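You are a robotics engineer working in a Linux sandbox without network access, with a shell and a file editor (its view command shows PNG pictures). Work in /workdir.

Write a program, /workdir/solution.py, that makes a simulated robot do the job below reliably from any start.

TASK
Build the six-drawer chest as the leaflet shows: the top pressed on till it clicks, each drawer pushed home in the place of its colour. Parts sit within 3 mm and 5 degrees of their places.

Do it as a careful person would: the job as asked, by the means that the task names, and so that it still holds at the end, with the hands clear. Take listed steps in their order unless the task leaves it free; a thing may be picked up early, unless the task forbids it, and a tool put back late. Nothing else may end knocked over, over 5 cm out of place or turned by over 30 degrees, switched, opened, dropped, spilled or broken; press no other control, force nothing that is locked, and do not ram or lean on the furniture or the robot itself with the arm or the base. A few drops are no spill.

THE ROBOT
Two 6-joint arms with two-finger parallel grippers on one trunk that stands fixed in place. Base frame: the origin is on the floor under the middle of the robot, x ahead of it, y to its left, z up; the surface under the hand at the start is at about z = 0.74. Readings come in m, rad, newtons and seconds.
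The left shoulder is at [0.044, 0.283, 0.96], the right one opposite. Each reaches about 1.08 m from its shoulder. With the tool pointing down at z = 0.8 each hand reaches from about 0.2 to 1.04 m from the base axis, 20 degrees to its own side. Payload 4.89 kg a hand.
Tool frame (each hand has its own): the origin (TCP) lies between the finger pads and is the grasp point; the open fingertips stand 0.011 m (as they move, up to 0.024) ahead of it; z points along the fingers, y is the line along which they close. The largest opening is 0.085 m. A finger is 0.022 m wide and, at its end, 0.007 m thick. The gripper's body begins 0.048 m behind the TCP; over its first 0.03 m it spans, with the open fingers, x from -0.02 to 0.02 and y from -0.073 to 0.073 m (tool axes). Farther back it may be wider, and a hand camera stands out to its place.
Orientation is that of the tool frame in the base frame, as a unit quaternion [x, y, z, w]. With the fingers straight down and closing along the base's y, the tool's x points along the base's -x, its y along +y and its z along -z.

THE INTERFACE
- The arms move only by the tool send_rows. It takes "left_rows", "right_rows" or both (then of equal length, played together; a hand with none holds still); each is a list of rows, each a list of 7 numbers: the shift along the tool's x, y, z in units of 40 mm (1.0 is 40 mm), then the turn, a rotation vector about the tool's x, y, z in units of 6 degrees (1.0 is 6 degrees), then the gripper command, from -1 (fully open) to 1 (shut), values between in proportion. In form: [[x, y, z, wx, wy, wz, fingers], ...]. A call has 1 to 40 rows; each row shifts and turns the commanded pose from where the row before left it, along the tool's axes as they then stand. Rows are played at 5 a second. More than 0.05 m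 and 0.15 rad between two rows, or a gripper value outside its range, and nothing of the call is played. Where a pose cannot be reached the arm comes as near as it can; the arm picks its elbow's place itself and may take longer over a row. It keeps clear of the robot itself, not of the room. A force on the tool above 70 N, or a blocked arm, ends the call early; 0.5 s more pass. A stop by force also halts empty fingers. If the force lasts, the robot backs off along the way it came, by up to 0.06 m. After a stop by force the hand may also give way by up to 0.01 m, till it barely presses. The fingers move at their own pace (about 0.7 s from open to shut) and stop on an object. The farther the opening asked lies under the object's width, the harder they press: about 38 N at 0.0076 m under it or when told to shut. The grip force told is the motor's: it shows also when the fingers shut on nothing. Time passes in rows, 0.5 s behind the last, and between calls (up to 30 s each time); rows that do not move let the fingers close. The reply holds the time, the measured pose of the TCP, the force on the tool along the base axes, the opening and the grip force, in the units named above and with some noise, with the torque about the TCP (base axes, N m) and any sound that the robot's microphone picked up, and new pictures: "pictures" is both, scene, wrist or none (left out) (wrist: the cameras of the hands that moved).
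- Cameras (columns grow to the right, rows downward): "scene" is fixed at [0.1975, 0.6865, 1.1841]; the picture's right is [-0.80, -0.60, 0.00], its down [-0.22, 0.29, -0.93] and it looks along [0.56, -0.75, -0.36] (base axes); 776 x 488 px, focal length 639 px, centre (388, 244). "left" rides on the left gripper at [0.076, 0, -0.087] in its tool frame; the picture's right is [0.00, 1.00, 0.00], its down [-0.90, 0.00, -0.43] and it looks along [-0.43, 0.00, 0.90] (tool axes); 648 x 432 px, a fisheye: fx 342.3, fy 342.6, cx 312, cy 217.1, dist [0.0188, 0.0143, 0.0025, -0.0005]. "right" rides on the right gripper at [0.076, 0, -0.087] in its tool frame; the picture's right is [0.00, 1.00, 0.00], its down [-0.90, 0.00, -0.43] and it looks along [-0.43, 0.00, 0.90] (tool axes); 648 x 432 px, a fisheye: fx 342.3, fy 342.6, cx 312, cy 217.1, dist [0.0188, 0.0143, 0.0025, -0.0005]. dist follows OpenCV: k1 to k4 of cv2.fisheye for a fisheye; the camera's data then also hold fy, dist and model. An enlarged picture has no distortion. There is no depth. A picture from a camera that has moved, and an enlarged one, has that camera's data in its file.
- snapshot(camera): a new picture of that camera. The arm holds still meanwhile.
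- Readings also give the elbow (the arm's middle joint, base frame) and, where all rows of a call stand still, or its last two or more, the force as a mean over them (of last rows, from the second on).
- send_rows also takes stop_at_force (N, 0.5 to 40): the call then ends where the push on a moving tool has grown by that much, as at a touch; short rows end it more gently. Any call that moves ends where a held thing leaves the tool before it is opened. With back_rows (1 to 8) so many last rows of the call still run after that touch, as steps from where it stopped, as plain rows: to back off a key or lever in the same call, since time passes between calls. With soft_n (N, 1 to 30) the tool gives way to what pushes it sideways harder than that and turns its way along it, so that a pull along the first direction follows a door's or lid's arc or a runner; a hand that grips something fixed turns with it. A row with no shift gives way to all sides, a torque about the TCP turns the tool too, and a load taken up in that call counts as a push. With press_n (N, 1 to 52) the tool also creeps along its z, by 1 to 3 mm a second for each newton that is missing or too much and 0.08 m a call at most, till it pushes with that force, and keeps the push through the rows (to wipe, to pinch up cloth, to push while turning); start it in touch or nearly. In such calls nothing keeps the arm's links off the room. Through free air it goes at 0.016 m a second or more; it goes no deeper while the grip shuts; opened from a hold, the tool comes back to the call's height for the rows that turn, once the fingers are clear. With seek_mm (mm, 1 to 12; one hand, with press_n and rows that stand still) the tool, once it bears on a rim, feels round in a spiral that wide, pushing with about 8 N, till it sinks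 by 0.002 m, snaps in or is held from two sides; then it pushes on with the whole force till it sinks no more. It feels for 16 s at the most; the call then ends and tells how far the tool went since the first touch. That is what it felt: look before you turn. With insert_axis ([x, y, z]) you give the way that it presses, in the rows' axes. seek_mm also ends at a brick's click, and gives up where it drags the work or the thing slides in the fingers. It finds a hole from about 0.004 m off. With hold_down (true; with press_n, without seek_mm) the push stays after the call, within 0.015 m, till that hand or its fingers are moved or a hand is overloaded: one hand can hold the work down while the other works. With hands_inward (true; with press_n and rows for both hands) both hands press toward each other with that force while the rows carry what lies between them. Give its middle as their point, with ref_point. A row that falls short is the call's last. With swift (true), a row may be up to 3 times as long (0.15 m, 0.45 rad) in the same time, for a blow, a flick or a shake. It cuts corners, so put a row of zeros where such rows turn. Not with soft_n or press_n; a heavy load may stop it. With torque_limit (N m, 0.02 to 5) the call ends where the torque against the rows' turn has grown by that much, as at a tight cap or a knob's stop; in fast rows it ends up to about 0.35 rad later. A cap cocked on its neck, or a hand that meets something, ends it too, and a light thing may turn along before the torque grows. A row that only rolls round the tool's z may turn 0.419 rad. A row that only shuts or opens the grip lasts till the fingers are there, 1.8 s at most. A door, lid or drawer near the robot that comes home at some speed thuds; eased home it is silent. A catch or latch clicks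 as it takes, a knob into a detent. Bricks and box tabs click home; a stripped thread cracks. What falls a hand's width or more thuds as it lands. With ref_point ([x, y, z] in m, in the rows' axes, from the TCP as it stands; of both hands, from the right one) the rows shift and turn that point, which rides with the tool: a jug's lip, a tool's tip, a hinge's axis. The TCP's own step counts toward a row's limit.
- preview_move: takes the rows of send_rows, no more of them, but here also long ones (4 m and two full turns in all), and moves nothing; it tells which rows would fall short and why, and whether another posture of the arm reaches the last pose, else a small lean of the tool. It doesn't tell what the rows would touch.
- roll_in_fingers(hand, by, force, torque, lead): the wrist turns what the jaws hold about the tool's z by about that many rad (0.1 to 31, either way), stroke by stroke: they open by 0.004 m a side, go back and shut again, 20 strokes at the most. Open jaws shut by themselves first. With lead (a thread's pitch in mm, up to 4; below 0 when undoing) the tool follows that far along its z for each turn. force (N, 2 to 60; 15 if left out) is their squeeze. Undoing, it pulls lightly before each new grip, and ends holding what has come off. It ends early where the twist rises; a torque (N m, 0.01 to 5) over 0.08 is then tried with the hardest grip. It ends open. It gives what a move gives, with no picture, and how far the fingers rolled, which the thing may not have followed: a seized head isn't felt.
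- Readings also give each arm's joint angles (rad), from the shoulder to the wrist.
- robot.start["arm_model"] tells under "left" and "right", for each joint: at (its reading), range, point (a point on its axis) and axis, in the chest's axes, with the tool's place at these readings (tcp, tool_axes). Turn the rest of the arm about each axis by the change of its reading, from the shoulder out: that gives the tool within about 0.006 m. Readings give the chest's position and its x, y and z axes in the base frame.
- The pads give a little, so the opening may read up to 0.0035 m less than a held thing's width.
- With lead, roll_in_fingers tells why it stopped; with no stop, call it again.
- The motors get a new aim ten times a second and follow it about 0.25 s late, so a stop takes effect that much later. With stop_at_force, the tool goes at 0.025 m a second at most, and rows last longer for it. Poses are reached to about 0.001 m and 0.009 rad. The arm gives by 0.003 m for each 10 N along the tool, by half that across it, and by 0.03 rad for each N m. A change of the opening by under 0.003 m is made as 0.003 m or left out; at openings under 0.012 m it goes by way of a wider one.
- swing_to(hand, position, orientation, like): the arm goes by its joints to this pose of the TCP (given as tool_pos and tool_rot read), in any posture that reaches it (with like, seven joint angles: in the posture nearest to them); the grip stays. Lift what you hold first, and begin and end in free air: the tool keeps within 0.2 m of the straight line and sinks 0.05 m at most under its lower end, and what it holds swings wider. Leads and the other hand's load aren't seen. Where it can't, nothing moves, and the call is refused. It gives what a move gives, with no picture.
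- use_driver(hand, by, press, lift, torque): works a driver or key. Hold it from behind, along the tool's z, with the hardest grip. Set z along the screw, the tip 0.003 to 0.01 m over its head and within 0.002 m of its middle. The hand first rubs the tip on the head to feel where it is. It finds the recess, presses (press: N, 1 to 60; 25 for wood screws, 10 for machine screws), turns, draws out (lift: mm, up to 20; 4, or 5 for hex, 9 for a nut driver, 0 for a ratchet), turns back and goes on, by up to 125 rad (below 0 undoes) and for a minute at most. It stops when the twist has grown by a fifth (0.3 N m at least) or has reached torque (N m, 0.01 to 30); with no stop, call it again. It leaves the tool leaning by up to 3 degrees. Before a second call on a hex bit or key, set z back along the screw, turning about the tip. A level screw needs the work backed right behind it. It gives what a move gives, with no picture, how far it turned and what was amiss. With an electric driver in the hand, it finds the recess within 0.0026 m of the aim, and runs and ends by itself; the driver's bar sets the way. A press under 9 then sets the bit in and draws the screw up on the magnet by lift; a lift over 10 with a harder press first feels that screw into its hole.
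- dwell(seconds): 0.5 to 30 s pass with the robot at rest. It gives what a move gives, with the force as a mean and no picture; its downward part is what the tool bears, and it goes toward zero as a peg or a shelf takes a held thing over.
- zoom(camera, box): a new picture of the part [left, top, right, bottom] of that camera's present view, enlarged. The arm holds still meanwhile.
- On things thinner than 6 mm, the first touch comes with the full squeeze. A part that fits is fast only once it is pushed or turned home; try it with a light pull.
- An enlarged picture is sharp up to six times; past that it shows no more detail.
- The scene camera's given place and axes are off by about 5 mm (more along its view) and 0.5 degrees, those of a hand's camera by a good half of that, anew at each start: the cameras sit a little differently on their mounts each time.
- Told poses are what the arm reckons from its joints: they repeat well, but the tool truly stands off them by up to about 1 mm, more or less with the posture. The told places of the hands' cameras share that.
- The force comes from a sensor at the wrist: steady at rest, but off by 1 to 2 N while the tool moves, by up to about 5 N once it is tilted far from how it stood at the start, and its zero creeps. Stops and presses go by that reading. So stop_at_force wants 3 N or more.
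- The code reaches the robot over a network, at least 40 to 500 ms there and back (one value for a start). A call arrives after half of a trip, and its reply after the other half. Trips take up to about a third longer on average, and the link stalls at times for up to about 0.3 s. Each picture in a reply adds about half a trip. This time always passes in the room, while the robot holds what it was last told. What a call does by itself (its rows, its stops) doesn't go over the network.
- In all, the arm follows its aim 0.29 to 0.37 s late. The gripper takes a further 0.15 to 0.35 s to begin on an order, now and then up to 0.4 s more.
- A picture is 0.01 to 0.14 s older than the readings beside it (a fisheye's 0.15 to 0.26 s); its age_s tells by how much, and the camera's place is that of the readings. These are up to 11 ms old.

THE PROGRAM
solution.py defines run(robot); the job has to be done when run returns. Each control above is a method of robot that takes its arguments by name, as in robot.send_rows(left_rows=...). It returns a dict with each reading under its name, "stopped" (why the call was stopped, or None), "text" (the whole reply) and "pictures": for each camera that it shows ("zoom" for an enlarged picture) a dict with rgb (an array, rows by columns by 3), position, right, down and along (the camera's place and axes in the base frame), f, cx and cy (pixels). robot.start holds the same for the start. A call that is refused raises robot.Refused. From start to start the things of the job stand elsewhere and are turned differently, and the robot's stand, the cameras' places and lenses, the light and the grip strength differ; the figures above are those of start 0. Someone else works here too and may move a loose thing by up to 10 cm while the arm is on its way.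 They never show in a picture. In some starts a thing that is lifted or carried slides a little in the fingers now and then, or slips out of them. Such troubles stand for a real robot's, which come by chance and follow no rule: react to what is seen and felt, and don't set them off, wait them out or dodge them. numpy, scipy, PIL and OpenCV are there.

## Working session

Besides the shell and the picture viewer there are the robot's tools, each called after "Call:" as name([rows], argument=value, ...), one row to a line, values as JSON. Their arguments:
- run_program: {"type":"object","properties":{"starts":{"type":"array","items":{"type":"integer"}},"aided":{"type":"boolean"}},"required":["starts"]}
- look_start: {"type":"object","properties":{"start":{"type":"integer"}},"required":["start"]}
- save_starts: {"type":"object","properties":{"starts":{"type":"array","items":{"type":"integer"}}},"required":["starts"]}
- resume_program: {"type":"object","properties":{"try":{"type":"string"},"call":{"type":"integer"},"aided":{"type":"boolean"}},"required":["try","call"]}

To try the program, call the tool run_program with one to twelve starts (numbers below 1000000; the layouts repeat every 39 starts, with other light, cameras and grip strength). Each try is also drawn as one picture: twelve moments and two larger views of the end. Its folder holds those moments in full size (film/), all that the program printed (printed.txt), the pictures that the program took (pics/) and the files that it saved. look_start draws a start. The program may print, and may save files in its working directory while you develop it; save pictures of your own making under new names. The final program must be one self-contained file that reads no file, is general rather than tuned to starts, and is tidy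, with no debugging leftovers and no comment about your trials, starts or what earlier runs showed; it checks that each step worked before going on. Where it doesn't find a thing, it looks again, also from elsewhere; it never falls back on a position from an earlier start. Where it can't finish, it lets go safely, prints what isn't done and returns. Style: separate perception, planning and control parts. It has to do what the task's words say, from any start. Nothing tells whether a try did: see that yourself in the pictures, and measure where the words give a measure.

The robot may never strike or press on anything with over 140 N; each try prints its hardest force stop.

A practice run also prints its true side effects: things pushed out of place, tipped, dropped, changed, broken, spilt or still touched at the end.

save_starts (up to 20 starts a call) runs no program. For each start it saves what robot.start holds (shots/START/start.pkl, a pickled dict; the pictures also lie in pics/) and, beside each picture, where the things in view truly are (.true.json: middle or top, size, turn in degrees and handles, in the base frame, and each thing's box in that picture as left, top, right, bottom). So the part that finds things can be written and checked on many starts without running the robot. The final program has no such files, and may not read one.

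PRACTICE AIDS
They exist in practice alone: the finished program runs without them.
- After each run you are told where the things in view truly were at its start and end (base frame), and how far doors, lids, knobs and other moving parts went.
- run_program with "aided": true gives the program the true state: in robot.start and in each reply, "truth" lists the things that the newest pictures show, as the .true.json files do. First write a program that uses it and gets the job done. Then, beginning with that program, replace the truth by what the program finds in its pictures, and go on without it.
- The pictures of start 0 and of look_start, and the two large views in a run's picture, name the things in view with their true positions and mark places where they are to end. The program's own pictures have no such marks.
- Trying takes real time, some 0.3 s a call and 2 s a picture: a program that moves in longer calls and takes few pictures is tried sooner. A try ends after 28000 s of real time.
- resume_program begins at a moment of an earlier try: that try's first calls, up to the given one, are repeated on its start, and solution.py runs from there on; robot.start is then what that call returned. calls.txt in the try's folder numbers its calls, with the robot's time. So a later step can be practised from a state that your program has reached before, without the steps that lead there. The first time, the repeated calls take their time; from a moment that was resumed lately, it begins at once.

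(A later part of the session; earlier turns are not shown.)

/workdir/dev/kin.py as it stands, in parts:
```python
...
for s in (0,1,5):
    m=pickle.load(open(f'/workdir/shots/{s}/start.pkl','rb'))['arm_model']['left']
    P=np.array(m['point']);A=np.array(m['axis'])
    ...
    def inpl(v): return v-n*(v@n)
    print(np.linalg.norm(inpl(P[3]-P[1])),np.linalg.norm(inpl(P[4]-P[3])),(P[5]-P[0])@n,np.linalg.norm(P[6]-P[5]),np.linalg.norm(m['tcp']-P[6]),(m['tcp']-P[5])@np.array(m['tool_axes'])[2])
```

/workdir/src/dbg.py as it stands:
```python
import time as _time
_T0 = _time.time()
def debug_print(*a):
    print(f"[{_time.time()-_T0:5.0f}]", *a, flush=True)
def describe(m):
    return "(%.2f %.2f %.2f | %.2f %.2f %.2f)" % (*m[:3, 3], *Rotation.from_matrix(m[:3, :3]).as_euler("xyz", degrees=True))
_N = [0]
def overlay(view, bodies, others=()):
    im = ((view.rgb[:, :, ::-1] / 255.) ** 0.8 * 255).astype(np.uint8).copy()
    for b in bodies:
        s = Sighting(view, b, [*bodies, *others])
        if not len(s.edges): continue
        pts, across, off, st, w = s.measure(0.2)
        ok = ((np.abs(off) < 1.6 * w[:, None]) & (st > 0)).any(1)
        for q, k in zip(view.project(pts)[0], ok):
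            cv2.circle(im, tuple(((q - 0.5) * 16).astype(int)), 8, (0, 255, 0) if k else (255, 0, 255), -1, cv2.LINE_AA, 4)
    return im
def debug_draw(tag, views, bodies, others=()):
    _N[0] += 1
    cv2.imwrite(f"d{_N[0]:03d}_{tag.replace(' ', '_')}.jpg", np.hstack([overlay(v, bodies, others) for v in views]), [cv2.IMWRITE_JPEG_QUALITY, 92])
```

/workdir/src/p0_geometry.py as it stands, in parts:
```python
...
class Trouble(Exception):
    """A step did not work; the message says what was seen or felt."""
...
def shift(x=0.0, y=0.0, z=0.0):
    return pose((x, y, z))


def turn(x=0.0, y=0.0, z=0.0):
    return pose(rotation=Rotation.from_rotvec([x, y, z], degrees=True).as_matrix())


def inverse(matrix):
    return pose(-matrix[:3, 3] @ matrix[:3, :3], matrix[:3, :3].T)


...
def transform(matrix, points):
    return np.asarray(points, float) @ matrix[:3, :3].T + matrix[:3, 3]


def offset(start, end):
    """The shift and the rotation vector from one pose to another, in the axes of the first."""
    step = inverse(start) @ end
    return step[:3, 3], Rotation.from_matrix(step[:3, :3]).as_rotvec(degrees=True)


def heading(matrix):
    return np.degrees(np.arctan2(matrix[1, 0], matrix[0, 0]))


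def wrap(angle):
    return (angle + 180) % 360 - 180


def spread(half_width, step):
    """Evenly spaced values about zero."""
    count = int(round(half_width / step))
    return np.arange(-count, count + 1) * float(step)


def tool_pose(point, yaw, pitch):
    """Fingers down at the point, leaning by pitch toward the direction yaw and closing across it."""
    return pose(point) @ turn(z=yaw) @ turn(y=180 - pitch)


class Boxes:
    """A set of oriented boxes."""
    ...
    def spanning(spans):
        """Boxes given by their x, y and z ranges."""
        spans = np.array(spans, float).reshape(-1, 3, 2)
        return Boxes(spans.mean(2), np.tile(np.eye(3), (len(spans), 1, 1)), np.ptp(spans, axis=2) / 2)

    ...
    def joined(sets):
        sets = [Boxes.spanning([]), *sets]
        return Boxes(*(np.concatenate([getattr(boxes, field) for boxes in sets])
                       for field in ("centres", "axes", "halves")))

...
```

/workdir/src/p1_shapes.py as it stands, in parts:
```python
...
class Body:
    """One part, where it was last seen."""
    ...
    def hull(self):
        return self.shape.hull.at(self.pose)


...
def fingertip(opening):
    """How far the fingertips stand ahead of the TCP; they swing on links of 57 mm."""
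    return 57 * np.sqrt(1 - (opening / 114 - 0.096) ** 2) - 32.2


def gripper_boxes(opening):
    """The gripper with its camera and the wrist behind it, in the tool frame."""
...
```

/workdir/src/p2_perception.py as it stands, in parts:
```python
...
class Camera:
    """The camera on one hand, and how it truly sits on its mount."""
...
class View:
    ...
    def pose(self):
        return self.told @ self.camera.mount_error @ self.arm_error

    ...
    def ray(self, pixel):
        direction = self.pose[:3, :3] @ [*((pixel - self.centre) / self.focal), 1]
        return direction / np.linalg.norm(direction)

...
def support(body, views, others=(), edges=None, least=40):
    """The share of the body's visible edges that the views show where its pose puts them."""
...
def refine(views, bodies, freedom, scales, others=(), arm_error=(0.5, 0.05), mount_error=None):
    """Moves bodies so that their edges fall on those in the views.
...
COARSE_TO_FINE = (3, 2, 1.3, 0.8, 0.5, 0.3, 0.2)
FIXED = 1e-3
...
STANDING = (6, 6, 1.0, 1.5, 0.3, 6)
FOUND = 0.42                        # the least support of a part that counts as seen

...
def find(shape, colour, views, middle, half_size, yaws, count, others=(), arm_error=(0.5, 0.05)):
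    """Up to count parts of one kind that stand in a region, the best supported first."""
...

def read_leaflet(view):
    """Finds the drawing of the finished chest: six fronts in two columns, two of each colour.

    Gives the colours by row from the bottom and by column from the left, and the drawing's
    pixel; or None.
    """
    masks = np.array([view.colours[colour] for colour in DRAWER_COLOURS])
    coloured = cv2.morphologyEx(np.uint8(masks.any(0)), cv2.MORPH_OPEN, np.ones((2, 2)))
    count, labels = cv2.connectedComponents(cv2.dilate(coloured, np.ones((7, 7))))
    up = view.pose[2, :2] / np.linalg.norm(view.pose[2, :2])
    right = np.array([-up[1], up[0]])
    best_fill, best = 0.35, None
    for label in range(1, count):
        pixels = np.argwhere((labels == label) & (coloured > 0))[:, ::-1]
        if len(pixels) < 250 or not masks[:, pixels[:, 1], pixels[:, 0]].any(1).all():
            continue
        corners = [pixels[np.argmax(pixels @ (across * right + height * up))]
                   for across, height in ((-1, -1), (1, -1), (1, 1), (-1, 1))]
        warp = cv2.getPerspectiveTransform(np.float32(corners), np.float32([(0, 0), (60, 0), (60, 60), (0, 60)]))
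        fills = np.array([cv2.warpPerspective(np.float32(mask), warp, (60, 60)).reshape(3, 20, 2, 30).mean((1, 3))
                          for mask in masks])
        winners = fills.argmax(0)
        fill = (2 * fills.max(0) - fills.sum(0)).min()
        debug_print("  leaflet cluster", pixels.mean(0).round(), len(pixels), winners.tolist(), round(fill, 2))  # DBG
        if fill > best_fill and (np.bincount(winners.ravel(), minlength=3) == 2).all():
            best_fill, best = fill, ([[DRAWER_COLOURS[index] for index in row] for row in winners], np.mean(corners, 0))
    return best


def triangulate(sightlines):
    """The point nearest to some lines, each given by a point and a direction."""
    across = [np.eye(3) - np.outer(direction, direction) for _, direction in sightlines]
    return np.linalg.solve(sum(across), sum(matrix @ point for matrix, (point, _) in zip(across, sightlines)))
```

```bash
cd /workdir/src && cat > p3_planning.py <<'EOF'
# ======================================================================================
# Planning
# ======================================================================================

class Reach:
    """The geometry of one arm: a turning base, two long links and three wrist joints."""

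    SLACK = 10.0                    # kept back from the stretched-out arm
    ROLL_LIMIT = 168.0

    def __init__(self, model, chest_position):
        points, axes = 1000 * (np.array(model["point"]) + chest_position), np.array(model["axis"])
        flat = points - np.outer(points @ axes[1], axes[1])
        self.base = points[0]
        self.aside = (points[6] - points[0]) @ axes[1]
        self.links = np.linalg.norm(flat[3] - flat[1]), np.linalg.norm(flat[4] - flat[3])
        self.wrist_length = abs((points[6] - points[5]) @ axes[5])
        self.tool_length = (1000 * (np.array(model["tcp"]) + chest_position) - points[5]) @ model["tool_axes"][2]

    def posture(self, tool):
        """The base's turn, the end of the forearm, and the two bends of the wrist."""
        last = tool[:3, 3] - self.tool_length * tool[:3, 2]
        x, y, _ = last - self.base
        swing = np.arctan2(y, x) - np.arcsin(self.aside / max(np.hypot(x, y), 200))
        normal = np.array([-np.sin(swing), np.cos(swing), 0])
        link = np.cross(tool[:3, 2], normal)
        first = last - self.wrist_length * link / np.linalg.norm(link)
        return np.degrees(swing), first - self.aside * normal, first, last

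    def spare(self, tool):
        """How much farther the arm could stretch; negative where it cannot take the pose."""
        _, forearm_end, first, last = self.posture(tool)
        if -tool[:3, 0] @ (last - first) / self.wrist_length < np.cos(np.radians(self.ROLL_LIMIT)):
            return -1.0
        return sum(self.links) - self.SLACK - np.linalg.norm(forearm_end - self.base)

    def boxes(self, tool):
        """The forearm and the wrist."""
        _, forearm_end, first, last = self.posture(tool)
        span = forearm_end - self.base
        length = min(np.linalg.norm(span), sum(self.links))
        along = span / np.linalg.norm(span)
        upward = np.array([0, 0, 1]) - along[2] * along
        foot = (length ** 2 + self.links[0] ** 2 - self.links[1] ** 2) / (2 * length)
        rise = np.sqrt(max(self.links[0] ** 2 - foot ** 2, 0))
        elbow = self.base + foot * along + rise * upward / np.linalg.norm(upward)
        rods = []
        for start, end in ((elbow, forearm_end), (forearm_end, first), (first, last)):
            rod_length = np.linalg.norm(end - start)
            placed = pose(start, Rotation.align_vectors([end - start], [(0, 0, 1)])[0].as_matrix())
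            rods.append(Boxes.spanning([((-45, 45), (-45, 45), (-45, rod_length + 45))]).at(placed))
        return Boxes.joined(rods)

    def between(self, start, end, step, angle_step):
        """Poses along a straight line, turning the way round that the wrist allows."""
        def coordinates(tool):
            lean = Rotation.align_vectors([tool[:3, 2]], [(0, 0, -1)])[0]
            swing = self.posture(tool)[0]
            yaw = heading(pose(rotation=lean.inv().as_matrix()) @ tool @ turn(y=180))
            return np.array([*tool[:3, 3], *lean.as_rotvec(degrees=True), swing + wrap(yaw - swing)])

        first = coordinates(start)
        change = coordinates(end) - first
        angle = np.linalg.norm(change[3:6]) + abs(change[6])
        count = int(max(np.linalg.norm(change[:3]) / step, angle / angle_step) - 1e-6) + 1
        return [pose(each[:3]) @ turn(*each[3:6]) @ tool_pose((0, 0, 0), each[6], 0)
                for each in first + np.outer(np.arange(1, count + 1) / count, change)]


def plan_route(reach, start, goal, clearance, margin=14.0):
    """Corner poses of a free way from start to goal: straight if it can, else over the top; or None."""
    def raised(tool, height):
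        corner = shift(z=max(height - tool[2, 3], 0)) @ tool
        inward = (reach.base - tool[:3, 3]) * (1, 1, 0)
        for _ in range(20):
            if reach.spare(corner) < 0:
                corner = pose(10 * inward / np.linalg.norm(inward)) @ corner
        return corner

    def free(first, last):
        for tool in reach.between(first, last, 12, 4):
            needed = min(margin, *(room - 0.5 + 0.15 * max(np.linalg.norm(tool[:3, 3] - end[:3, 3]) - 40, 0)
                                   for end, room in ends))
            if reach.spare(tool) < least_spare or clearance(tool) < needed:
                return False
        return True

    ends = [(start, clearance(start)), (goal, clearance(goal))]
    least_spare = min(reach.spare(start), 0) - 3
    if reach.spare(goal) < 0:
        return None
    if free(start, goal):
        return [goal]
    for height in min(start[2, 3], goal[2, 3]) + np.arange(40, 480, 40):
        corners = [start, raised(start, height), raised(goal, height), goal]
        if all(free(*leg) for leg in (corners[1:3], corners[:2], corners[2:])):
            return corners[1:]
    return None


def viewing_pose(target, yaw, pitch, distance):
    """The tool pose that puts the target in the part of the picture which the fingers leave free."""
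    tool = tool_pose((0, 0, 0), yaw, pitch)
    return pose(target - transform(tool, np.array([76, 0, -87]) + distance * np.array([-0.2, 0, 0.98]))) @ tool


def most_different(tools, count):
    """Some of the poses, turned as far from one another as they can be."""
    chosen = tools[:1]
    while len(chosen) < min(count, len(tools)):
        chosen.append(max(tools, key=lambda tool: min(np.linalg.norm(offset(tool, each)[1]) for each in chosen)))
    return chosen


TABLE_HEIGHT = 740.0
BOARD_THICKNESS = 12.0


class Scene:
    """What is known to stand on the table."""

    def __init__(self):
        self.frame = None
        self.parts = []
        self.colours = None         # of the drawers, by row from the bottom and column from the left
        self.leaflet = Boxes.spanning([])
        self.surveyed = False

    @property
    def bodies(self):
        return [self.frame, *self.parts] if self.frame else []

    @property
    def board_height(self):
        return self.frame.pose[2, 3] if self.frame else TABLE_HEIGHT + BOARD_THICKNESS

    def without(self, *bodies):
        return [body for body in self.bodies if body not in bodies]

    def loose(self, shape, colour="grey"):
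        return [part for part in self.parts if (part.shape, part.colour) == (shape, colour) and part.seat is None]

    def obstacles(self, *ignored):
        """Everything to keep clear of; till the survey is done, all that could stand on the table."""
        height = self.board_height + (0 if self.surveyed else 190)
        table = Boxes.spanning([((450, 1400), (-1000, 1000), (500, height))])
        return Boxes.joined([table, self.leaflet, *(body.hull for body in self.without(*ignored))])


# Places of the parts, relative to the frame.
UPRIGHT_SEATS = [shift(-1.5, y, FLOOR) for y in POST_ROWS]
BACK_SEAT = shift(54.6, 0, FLOOR) @ turn(z=90)
TOP_SEAT = shift(z=POST_TOP)
SHELF_SEATS = [shift(FRONT, y, z) for z in RIB_TOPS for y in COLUMNS]
DRAWER_SEATS = [[shift(FRONT, y, z) for y in COLUMNS] for z in (FLOOR, *np.add(RIB_TOPS, SHELF_THICKNESS))]


@dataclass
class Grip:
    """A way to hold a part: the tool's pose relative to it, and its width between the pads."""
    tool: np.ndarray
    width: float
    opening: float


def plate_grip(shape, along, pitch):
    """On the upper edge, with the hand toward the plate's -x end."""
    height, width = (113, 9) if shape is UPRIGHT else (120, 3)
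    return Grip(tool_pose((along, 0, height), 0, pitch), width, 32)


def top_grip(pitch):
    return Grip(tool_pose((-1.4, 0, 37), 90, pitch), 14, 45)


def shelf_grip(pitch):
    """Across the front end, with the fingertips just clear of the board."""
    depth = fingertip(55) * np.cos(np.radians(pitch)) + 11 * np.sin(np.radians(pitch))
    return Grip(tool_pose((5, 0, depth + 3.5 - RISER_HEIGHT), 0, pitch), 55.2, 68)


def drawer_grip(along, yaw, pitch, opening=66):
    return Grip(tool_pose((along, 0, 30), yaw, pitch), 53.8, opening)


def pushing_pose(point, pitch):
    """The shut fingers with their foremost corner at the point, leaning toward +x."""
    return tool_pose(point, 0, pitch) @ shift(11, 0, -fingertip(0))
EOF
cat > p4_control.py <<'EOF'
# ======================================================================================
# Control
# ======================================================================================

class Arm:
    """One arm with its gripper and camera."""

    def __init__(self, robot, hand):
        self.robot, self.hand = robot, hand
        self.side = 1 if hand == "left" else -1
        self.reach = Reach(robot.start["arm_model"][hand], robot.start["chest position"])
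        self._read(robot.start)
        self.aim = self.tool        # the commanded pose, from which the next row starts
        self.command = -1.0
        self.camera = Camera(robot, hand, self.tool)
        self.held = None
        self.in_hand = None         # the held part's pose relative to the tool
        self.dice = np.random.default_rng(1)

    def _read(self, reply):
        def value(name):
            return np.asarray(reply[f"{self.hand}_{name}"], float)

        self.tool = pose(1000 * value("tool_pos"), Rotation.from_quat(value("tool_rot")).as_matrix())
        self.force = value("mean force" if f"{self.hand}_mean force" in reply else "ft_force")
        self.opening = float(np.clip(1000 * value("finger_gap"), 0, FULL_OPENING))
        self.text = reply["text"]

    def hold(self, body):
        self.held, self.in_hand = body, inverse(self.tool) @ body.pose

    def tool_for(self, part_pose):
        """The tool pose that puts the held part there."""
        return part_pose @ inverse(self.in_hand)

    def boxes(self, tool=None, opening=None):
        tool = self.tool if tool is None else tool
        gripper = gripper_boxes(self.opening if opening is None else opening)
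        return Boxes.joined([gripper.at(tool), self.reach.boxes(tool)])

    def _send(self, rows, **options):
        """Plays rows; gives the reason if the robot stopped them."""
        reply = self.robot.send_rows(**{f"{self.hand}_rows": rows}, pictures="none", **options)
        self._read(reply)
        if self.held:
            self.held.pose = self.tool @ self.in_hand
        if reply["stopped"]:
            self.aim = self.tool
        debug_reply(self, reply)  # DBG
        return reply["stopped"]

    def _play(self, poses, **options):
        for start in range(0, len(poses), 40):
            rows = []
            for tool in poses[start:start + 40]:
                distance, angle = offset(self.aim, tool)
                step = np.where(np.abs([*distance, *angle]) < 1e-6, 0, [*distance / 40, *angle / 6])
                rows.append([*map(float, step), self.command])
                self.aim = tool
            stopped = self._send(rows, **options)
            if stopped:
                return stopped
        return None

    def _path(self, corners, step, angle_step, pause):
        poses = [self.aim]
        for corner in corners:
            poses += self.reach.between(poses[-1], corner, step, angle_step) + [corner] * pause
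        return poses[1:] + poses[-1:] * (2 - pause)

    def move(self, *corners, step=None):
        """Goes through free air along straight lines."""
        step = step or (30 if self.held else 45)
        stopped = self._play(self._path(corners, step, min(step / 5, 8), 1))
        if stopped:
            raise Trouble(f"the {self.hand} arm was stopped: {stopped}")
        distance, angle = offset(self.aim, self.tool)
        if np.linalg.norm(distance) > 10:
            self.aim = self.tool
            raise Trouble(f"the {self.hand} arm fell short by {np.linalg.norm(distance):.0f} mm")
        # Each landing scatters a little; only the part of the error that lasts is taken into the aim.
        share = 1.0 if np.linalg.norm(distance) > 1.5 or np.linalg.norm(angle) > 0.7 else 0.25
        self.aim = self.aim @ pose(share * distance) @ turn(*share * angle)

    def feel(self, *corners, force, step):
        """Goes along straight lines till it meets something; tells whether it did."""
        return bool(self._play(self._path(corners, step, max(step / 3, 0.4), 0), stop_at_force=force))

    def settle(self, part_pose, points, tolerance, tries=10):
        """Brings points of the held part to within tolerance (its own axes) of where part_pose has them.

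        The joints stick, so that small corrections do nothing: the arm steps off and lands afresh.
        """
        for attempt in range(tries):
            if attempt:
                signs = self.dice.choice((-1, 1), 3)
                aside = self.tool_for(part_pose @ shift(-1.5, 1.5 * signs[0], 1.5)) @ turn(*0.5 * signs)
                self.move(aside, self.tool_for(part_pose), step=10)
            else:
                self.move(self.tool_for(part_pose), step=10)
            error = transform(inverse(part_pose) @ self.held.pose, points) - points
            if (np.abs(error) <= np.multiply(tolerance, 1 + 0.1 * attempt)).all():
                break
        debug_print("  settled after", attempt + 1, error.round(2).tolist())  # DBG

    def set_opening(self, opening):
        self.command = float(np.clip(1 - 2 * opening / FULL_OPENING, -1, 1))
        self._send([[0.0] * 6 + [self.command]])

    def let_go(self, opening):
        self.held = None
        self.set_opening(opening)
EOF
cat >> dbg.py <<'EOF'
import pickle as _pickle, base64 as _b64
VERBOSE = [False]
def debug_reply(arm, reply):
    extra = [l for l in reply["text"].split("\n") if not l.startswith(("left_", "right_", "time:", "chest "))]
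    if VERBOSE[0] or extra or reply["stopped"]:
        d, a = offset(arm.aim, arm.tool)
        debug_print(f"    #{arm.robot.n} t={reply['time']:.0f}", arm.hand, arm.tool[:3, 3].round(1), "err", (arm.tool[:3, 3] - arm.aim[:3, 3]).round(1), a.round(1), "F", arm.force.round(1), "T", reply[arm.hand + "_ft_torque"], "gap", round(arm.opening, 1), "|", " / ".join(extra)[:400])
class Counting:
    def __init__(s, robot, n=0):
        s._r = robot; s.n = n; s.start = dict(robot.start); s.Refused = robot.Refused; s.last = robot.start
    def __getattr__(s, name):
        f = getattr(s._r, name)
        def call(*a, **k):
            s.n += 1; s.last = f(*a, **k); return s.last
        return call
SHAPES = lambda: {s.name: s for s in (FRAME, UPRIGHT, BACK, TOP, SHELF, DRAWER)}
def checkpoint(b, tag):
    sc = b.scene; bodies = sc.bodies
    st = dict(n=b.robot.n, tag=tag, bodies=[(x.shape.name, x.pose, x.colour, x.seat) for x in bodies], colours=sc.colours,
              leaflet=(sc.leaflet.centres, sc.leaflet.axes, sc.leaflet.halves), model=b.robot.start["arm_model"],
              arms={h: (a.aim, a.command, a.camera.mount_error, bodies.index(a.held) if a.held else None, a.in_hand) for h, a in b.arms.items()})
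    _pickle.dump(st, open(f"state_{b.robot.n:04d}.pkl", "wb"))
    debug_print(f"CHECKPOINT call {b.robot.n} t={b.robot.last.get('time')} {tag}")
def restore(b, st):
    bodies = [Body(SHAPES()[n], p, c, s) for n, p, c, s in st["bodies"]]
    sc = b.scene; sc.frame, sc.parts, sc.colours, sc.leaflet, sc.surveyed = bodies[0], bodies[1:], st["colours"], Boxes(*st["leaflet"]), True
    for h, (aim, cmd, me, held, inh) in st["arms"].items():
        a = b.arms[h]; a.aim, a.command, a.camera.mount_error, a.in_hand = aim, cmd, me, inh
        a.held = bodies[held] if held is not None else None
STATE = None
def debug_robot(robot):
    r = Counting(robot, STATE["n"] if STATE else 0)
    if STATE: r.start["arm_model"] = STATE["model"]
    return r
EOF
cat > /workdir/dev/build.py <<'EOF'
"""build.py [final] [state=PATH] [extra=FILE]: assembles solution.py from src/"""
import sys, glob, base64, re
args = dict(a.split('=') if '=' in a else (a, 1) for a in sys.argv[1:])
text = '\n\n'.join(open(f).read().rstrip('\n') + '\n' for f in sorted(glob.glob('/workdir/src/p[0-9]_*.py')))
if 'final' in args:
    text = ''.join(l for l in text.splitlines(True) if not l.rstrip().endswith('# DBG'))
else:
    text += '\n\n' + open('/workdir/src/dbg.py').read()
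    if 'state' in args:
        text += '\nSTATE = _pickle.loads(_b64.b64decode(%r))\n' % base64.b64encode(open(args['state'], 'rb').read())
    if 'v' in args: text += '\nVERBOSE[0] = True\n'
    if 'extra' in args: text += '\n' + open(args['extra']).read()
compile(text, 'solution.py', 'exec')
open('/workdir/solution.py', 'w').write(text); print(len(text.splitlines()), 'lines')
EOF
cat > p5_job.py <<'EOF'
# ======================================================================================
# The job
# ======================================================================================

KIT = [(UPRIGHT, "grey", 3), (BACK, "grey", 1), (TOP, "grey", 1), (SHELF, "grey", 4),
       *((DRAWER, colour, 2) for colour in DRAWER_COLOURS)]


class Cell:
    """Both arms and the scene: safe travel, and looking at things."""

    def __init__(self, robot):
        self.robot = robot
        self.arms = {hand: Arm(robot, hand) for hand in ("left", "right")}
        self.left, self.right = self.arms.values()
        self.scene = Scene()

    def other(self, arm):
        return self.right if arm is self.left else self.left

    def clearance_for(self, arm):
        """A function that tells how clear the arm and its load would be at a tool pose."""
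        obstacles, neighbour = self.scene.obstacles(arm.held), self.other(arm).boxes()

        def clearance(tool):
            load = [arm.held.shape.hull.at(tool @ arm.in_hand)] if arm.held else []
            moving = Boxes.joined([arm.boxes(tool), *load])
            return min(moving.clearance(obstacles), moving.clearance(neighbour) - 15)
        return clearance

    def route(self, arm, goal):
        return plan_route(arm.reach, arm.aim, goal, self.clearance_for(arm))

    def travel(self, arm, goal):
        corners = self.route(arm, goal)
        if corners is None and not self.other(arm).held:
            self.park(self.other(arm))
            corners = self.route(arm, goal)
        if corners is None:
            raise Trouble(f"the {arm.hand} arm has no free way to {goal[:3, 3].round()}")
        arm.move(*corners)

    def park(self, arm):
        home = tool_pose((480, 450 * arm.side, 1120), 0, 0)
        if np.linalg.norm(offset(arm.tool, home)[0]) > 10:
            corners = self.route(arm, home)
            if corners is None:
                raise Trouble(f"the {arm.hand} arm has no free way back")
            arm.move(*corners)

    def look(self, arm, points):
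        blockers = Boxes.joined(gripper_boxes(each.opening).at(each.tool) for each in self.arms.values())
        return arm.camera.look(arm.tool, points, blockers)

    def viewpoints(self, arm, target, distance, yaw, pitch):
        """The poses from which the arm can view the target, those nearest the given direction first."""
        clearance = self.clearance_for(arm)
        directions = sorted(itertools.product(spread(90, 15), range(0, 60, 10)),
                            key=lambda each: np.hypot((each[0] - yaw) / 2, each[1] - pitch))
        tools = (viewing_pose(target, *direction, distance) for direction in directions)
        return (tool for tool in tools if arm.reach.spare(tool) > 10 and clearance(tool) > 15)

    def go_to_view(self, arm, target, distance, yaw=0, pitch=10):
        for tool in itertools.islice(self.viewpoints(arm, target, distance, yaw, pitch), 8):
            corners = self.route(arm, tool)
            if corners:
                return arm.move(*corners)
        raise Trouble(f"the {arm.hand} camera finds no place to view {np.round(target)} from")

    def view_region(self, arm, middle, half_size, yaw=0, pitch=10):
        """A picture of a level rectangle."""
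        self.go_to_view(arm, middle, 430, yaw, pitch)
        return self.look(arm, middle + np.array(list(itertools.product((-1, 1), (-1, 1), (0,)))) * (*half_size, 0))

    def nearer_arm(self, point):
        return self.left if point[1] > 0 else self.right


class Survey:
    """Finds the frame, calibrates the cameras on it, finds the parts and reads the leaflet."""

    def __init__(self, cell):
        self.cell, self.scene = cell, cell.scene

    def run(self):
        self.find_frame()
        self.calibrate()
        self.read_leaflet()
        self.find_parts()
        self.scene.surveyed = True

    def find_frame(self):
        cell = self.cell
        for y, yaw in ((-80, 0), (160, 0), (-320, 0), (-80, 30), (160, -30)):
            middle = np.array([820, y, self.scene.board_height])
            arm = cell.nearer_arm(middle)
            cell.park(cell.other(arm))
            view = cell.view_region(arm, middle + (0, 0, 50), (160, 200), yaw)
            found = find(FRAME, "grey", [view], middle, (200, 220), spread(30, 5), 1, arm_error=(1, 0.1))
            if found:
                self.scene.frame = found[0]
                return
        raise Trouble("the chest's frame is not to be seen")

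    def calibrate(self):
        """Views the frame from several sides, which tells both its place and the cameras' mounting."""
        cell, frame = self.cell, self.scene.frame
        middle = transform(frame.pose, (0, 0, 65))
        views = []
        for arm in (cell.right, cell.left):
            cell.park(cell.other(arm))
            tools = most_different(list(cell.viewpoints(arm, middle, 360, 0, 0)), 4)
            for tool in sorted(tools, key=lambda each: -arm.side * heading(each @ turn(y=180)), reverse=True):
                cell.travel(arm, tool)
                views.append(cell.look(arm, frame.hull.corners()))
        freedom = {frame: ((6, 6, 6, FIXED, FIXED, 2), (0, 0, 0))}
        refine(views, [frame], freedom, (4, 4, *COARSE_TO_FINE, 0.12), arm_error=(0.3, 0.03), mount_error=(3, 0.3))
        debug_print("frame", describe(frame.pose), [round(support(frame, [view]), 2) for view in views])  # DBG
        debug_print("mounts", [describe(arm.camera.mount_error) for arm in cell.arms.values()])  # DBG
        if min(support(frame, [view]) for view in views) < FOUND:
            raise Trouble("the pictures of the frame do not agree")

    def read_leaflet(self):
        """Reads the drawers' colours from two places, which also tells where the leaflet stands."""
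        cell, frame = self.cell, self.scene.frame
        readings, sightlines = [], []
        for y, yaw in ((-250, 0), (-250, -30), (-400, 0), (-100, 0), (-250, 30), (100, 0), (300, 0), (300, 30)):
            middle = transform(frame.pose, (150, y, 40))
            arm = cell.nearer_arm(middle)
            cell.park(cell.other(arm))
            cell.go_to_view(arm, middle, 330, yaw, 30)
            wide = cell.look(arm, middle + np.array([(0, -170, -40), (0, 170, 60)]))
            glimpse = read_leaflet(wide, least_fill=0.1)
            if not glimpse:
                continue
            spot = wide.pose[:3, 3] + 330 * wide.ray(glimpse[1])
            close = cell.look(arm, spot + np.array([(0, -55, 0), (0, 55, 0)]))
            reading = read_leaflet(close, least_fill=0.3)
            if reading:
                readings.append(reading[0])
                sightlines.append((close.pose[:3, 3], close.ray(reading[1])))
                if readings.count(reading[0]) == 2:
                    drawing = triangulate(sightlines)
                    self.scene.colours = reading[0]
                    self.scene.leaflet = Boxes.spanning([((-25, 200), (-190, 190), (-50, 220))]).at(pose(drawing))
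                    debug_print("leaflet", reading[0], drawing.round())  # DBG
                    return
        raise Trouble("the leaflet's drawing of the finished chest cannot be read")

    def find_parts(self):
        """Looks all over the board, from other sides as long as a loose part is missing."""
        cell, scene = self.cell, self.scene
        scene.parts = [part for part in scene.parts if part.seat is not None]
        views = []
        for yaw, x in ((0, -80), (35, -40), (-35, -120), (0, -180)):
            for y in (-380, -220, -40, 180, 340):
                middle = transform(scene.frame.pose, (x, y, 20))
                arm = cell.nearer_arm(middle)
                cell.park(cell.other(arm))
                views.append(cell.view_region(arm, middle, (170, 170), yaw))
            missing = self.search(views)
            if not missing:
                return
        raise Trouble("not to be seen: " + ", ".join(missing))

    def search(self, views):
        """Adds the parts that the views show and the scene lacks; gives the names of those still missing."""
        scene, missing = self.scene, []
        for shape, colour, count in KIT:
            count -= sum((part.shape, part.colour) == (shape, colour) for part in scene.parts)
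            if count:
                middle = transform(scene.frame.pose, (-70, 0, RISER_HEIGHT if shape is SHELF else 0))
                yaws = spread(180, 5)[:-1] if shape is DRAWER else spread(90, 5)[:-1]
                found = find(shape, colour, views, middle, (260, 540), yaws, count, scene.bodies)
                scene.parts += found
                missing += [Body(shape, None, colour).name] * (count - len(found))
                debug_print("found", [(each.name, describe(inverse(scene.frame.pose) @ each.pose)) for each in found])  # DBG
        return missing


def run(robot):
    robot = debug_robot(robot)  # DBG
    cell = Cell(robot)
    Survey(cell).run()
    checkpoint(cell, "surveyed")  # DBG
EOF
python3 - <<'EOF'
s=open('/workdir/src/p2_perception.py').read()
s=s.replace("def read_leaflet(view):","def read_leaflet(view, least_fill):").replace("best_fill, best = 0.35, None","best_fill, best = least_fill, None").replace("FOUND = 0.42  ","FOUND = 0.55  ")
open('/workdir/src/p2_perception.py','w').write(s)
EOF
cat > /workdir/dev/fake.py <<'EOF'
"""a kinematic stand-in for the robot, for checking plans offline"""
exec(open('/workdir/dev/lib.py').read())
class FakeRobot:
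    class Refused(Exception): pass
    def __init__(s, start):
        s.start=pickle.load(open(f'/workdir/shots/{start}/start.pkl','rb')); s.n=0; s.t=0; s.last=s.start
        s.T={h:pose(1000*np.array(s.start[h+'_tool_pos']),Rotation.from_quat(s.start[h+'_tool_rot']).as_matrix()) for h in('left','right')}; s.g={'left':-1,'right':-1}
    def snapshot(s,camera): return s.start
    def send_rows(s,pictures=None,**k):
        s.n+=1
        for h in s.T:
            for r in k.get(h+'_rows',[]):
                assert np.linalg.norm(r[:3])*40<=50 and np.linalg.norm(r[3:6])*6<=8.59, r
                s.T[h]=s.T[h]@pose(np.array(r[:3])*40)@turn(*np.array(r[3:6])*6); s.g[h]=r[6]; s.t+=.2
        s.t+=.7; o=dict(stopped=None,text='time:',time=s.t)
        for h,T in s.T.items(): o.update({h+'_tool_pos':T[:3,3]/1000,h+'_tool_rot':Rotation.from_matrix(T[:3,:3]).as_quat(),h+'_ft_force':[0,0,0],h+'_ft_torque':[0,0,0],h+'_finger_gap':.0426*(1-s.g[h])})
        return o
def true_scene(start):
    th={}
    for t in json.load(open(f'/workdir/shots/{start}/pics/000_scene.true.json'))['things']: th[tuple(t['centre'])]=t
    for c in('left','right'):
        for t in json.load(open(f'/workdir/shots/{start}/pics/000_{c}.true.json'))['things']: th[tuple(t['centre'])]=t
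    sc=Scene()
    for t in th.values():
        n=t['name']; x,y,_=np.array(t['centre'])*1000; yaw=t['yaw']
        T=shift(x,y,752)@turn(z=yaw+90)
        if 'frame' in n: sc.frame=Body(FRAME,T)
        elif 'upright' in n: sc.parts.append(Body(UPRIGHT,T))
        elif 'back' in n: sc.parts.append(Body(BACK,T@turn(z=-90)))
        elif 'shelf' in n: sc.parts.append(Body(SHELF,T@shift(-57,0,12)))
        elif 'top' in n: sc.parts.append(Body(TOP,T))
        elif 'drawer' in n: sc.parts.append(Body(DRAWER,T@shift(-47,0,0),n.split()[1]))
    return sc
EOF
cd /workdir && cat > /tmp/t.py <<'EOF'
exec(open('/workdir/dev/fake.py').read())
for st in (0,1,2,3,4,5):
    r=FakeRobot(st); c=Cell(r); sc=true_scene(st); c.scene.frame=sc.frame
    print(st,describe(sc.frame.pose),len(sc.parts), c.left.reach.links,c.left.reach.aside,c.left.reach.wrist_length,c.left.reach.tool_length)
    middle=transform(sc.frame.pose,(0,0,65))
    for arm in (c.right,c.left):
        c.park(c.other(arm))
        tools=most_different(list(c.viewpoints(arm,middle,360,0,0)),4)
        for t in tools: c.travel(arm,t); print('  ',arm.hand,t[:3,3],round(heading(t@turn(y=180))),round(np.degrees(np.arccos(-t[2,2]))),round(r.t))
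    for y in (-380,-220,-40,180,340):
        m=transform(sc.frame.pose,(-80,y,20)); arm=c.nearer_arm(m); c.park(c.other(arm)); c.go_to_view(arm,m,430,0,10); t=arm.tool
        print('  s',arm.hand,t[:3,3],round(heading(t@turn(y=180))),round(np.degrees(np.arccos(-t[2,2]))),round(r.t))
    if st==1: break
EOF
time python3 /tmp/t.py
```

```text
0 (816.00 -70.00 752.00 | 0.00 0.00 0.00) 15 (np.float64(425.0492806547703), np.float64(391.9663888293391)) -134.06071000000003 100.09595999999995 242.05263000000005
   right [ 773.78  -70.   1079.46] 0 10 4
   right [ 816.   -271.04  990.92] 90 50 9
   right [ 751.28   42.09 1049.19] -60 30 16
   right [ 794.89 -106.56 1079.46] 60 10 21
   left [ 775.22  -59.07 1079.46] -15 10 28
   left [816.   131.04 990.92] -90 50 33
   left [ 670.69 -153.89 1023.19] 30 40 39
   left [ 794.89  -33.44 1079.46] -60 10 43
  s right [ 668.08 -450.   1099.58] 0 10 49
  s right [ 668.08 -290.   1099.58] 0 10 51
  s right [ 668.08 -110.   1099.58] 0 10 53
  s left [ 668.08  110.   1099.58] 0 10 59
  s left [ 668.08  270.   1099.58] 0 10 61Traceback (most recent call last):
  File "/tmp/t.py", line 4, in <module>
    print(st,describe(sc.frame.pose),len(sc.parts), c.left.reach.links,c.left.reach.aside,c.left.reach.wrist_length,c.left.reach.tool_length)
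                      ^^^^^^^^^^^^^
AttributeError: 'NoneType' object has no attribute 'pose'

real	0m2.256s
user	0m2.189s
sys	0m0.083s
```

```bash
cd /workdir && python3 dev/build.py
```

```text
1198 lines
```

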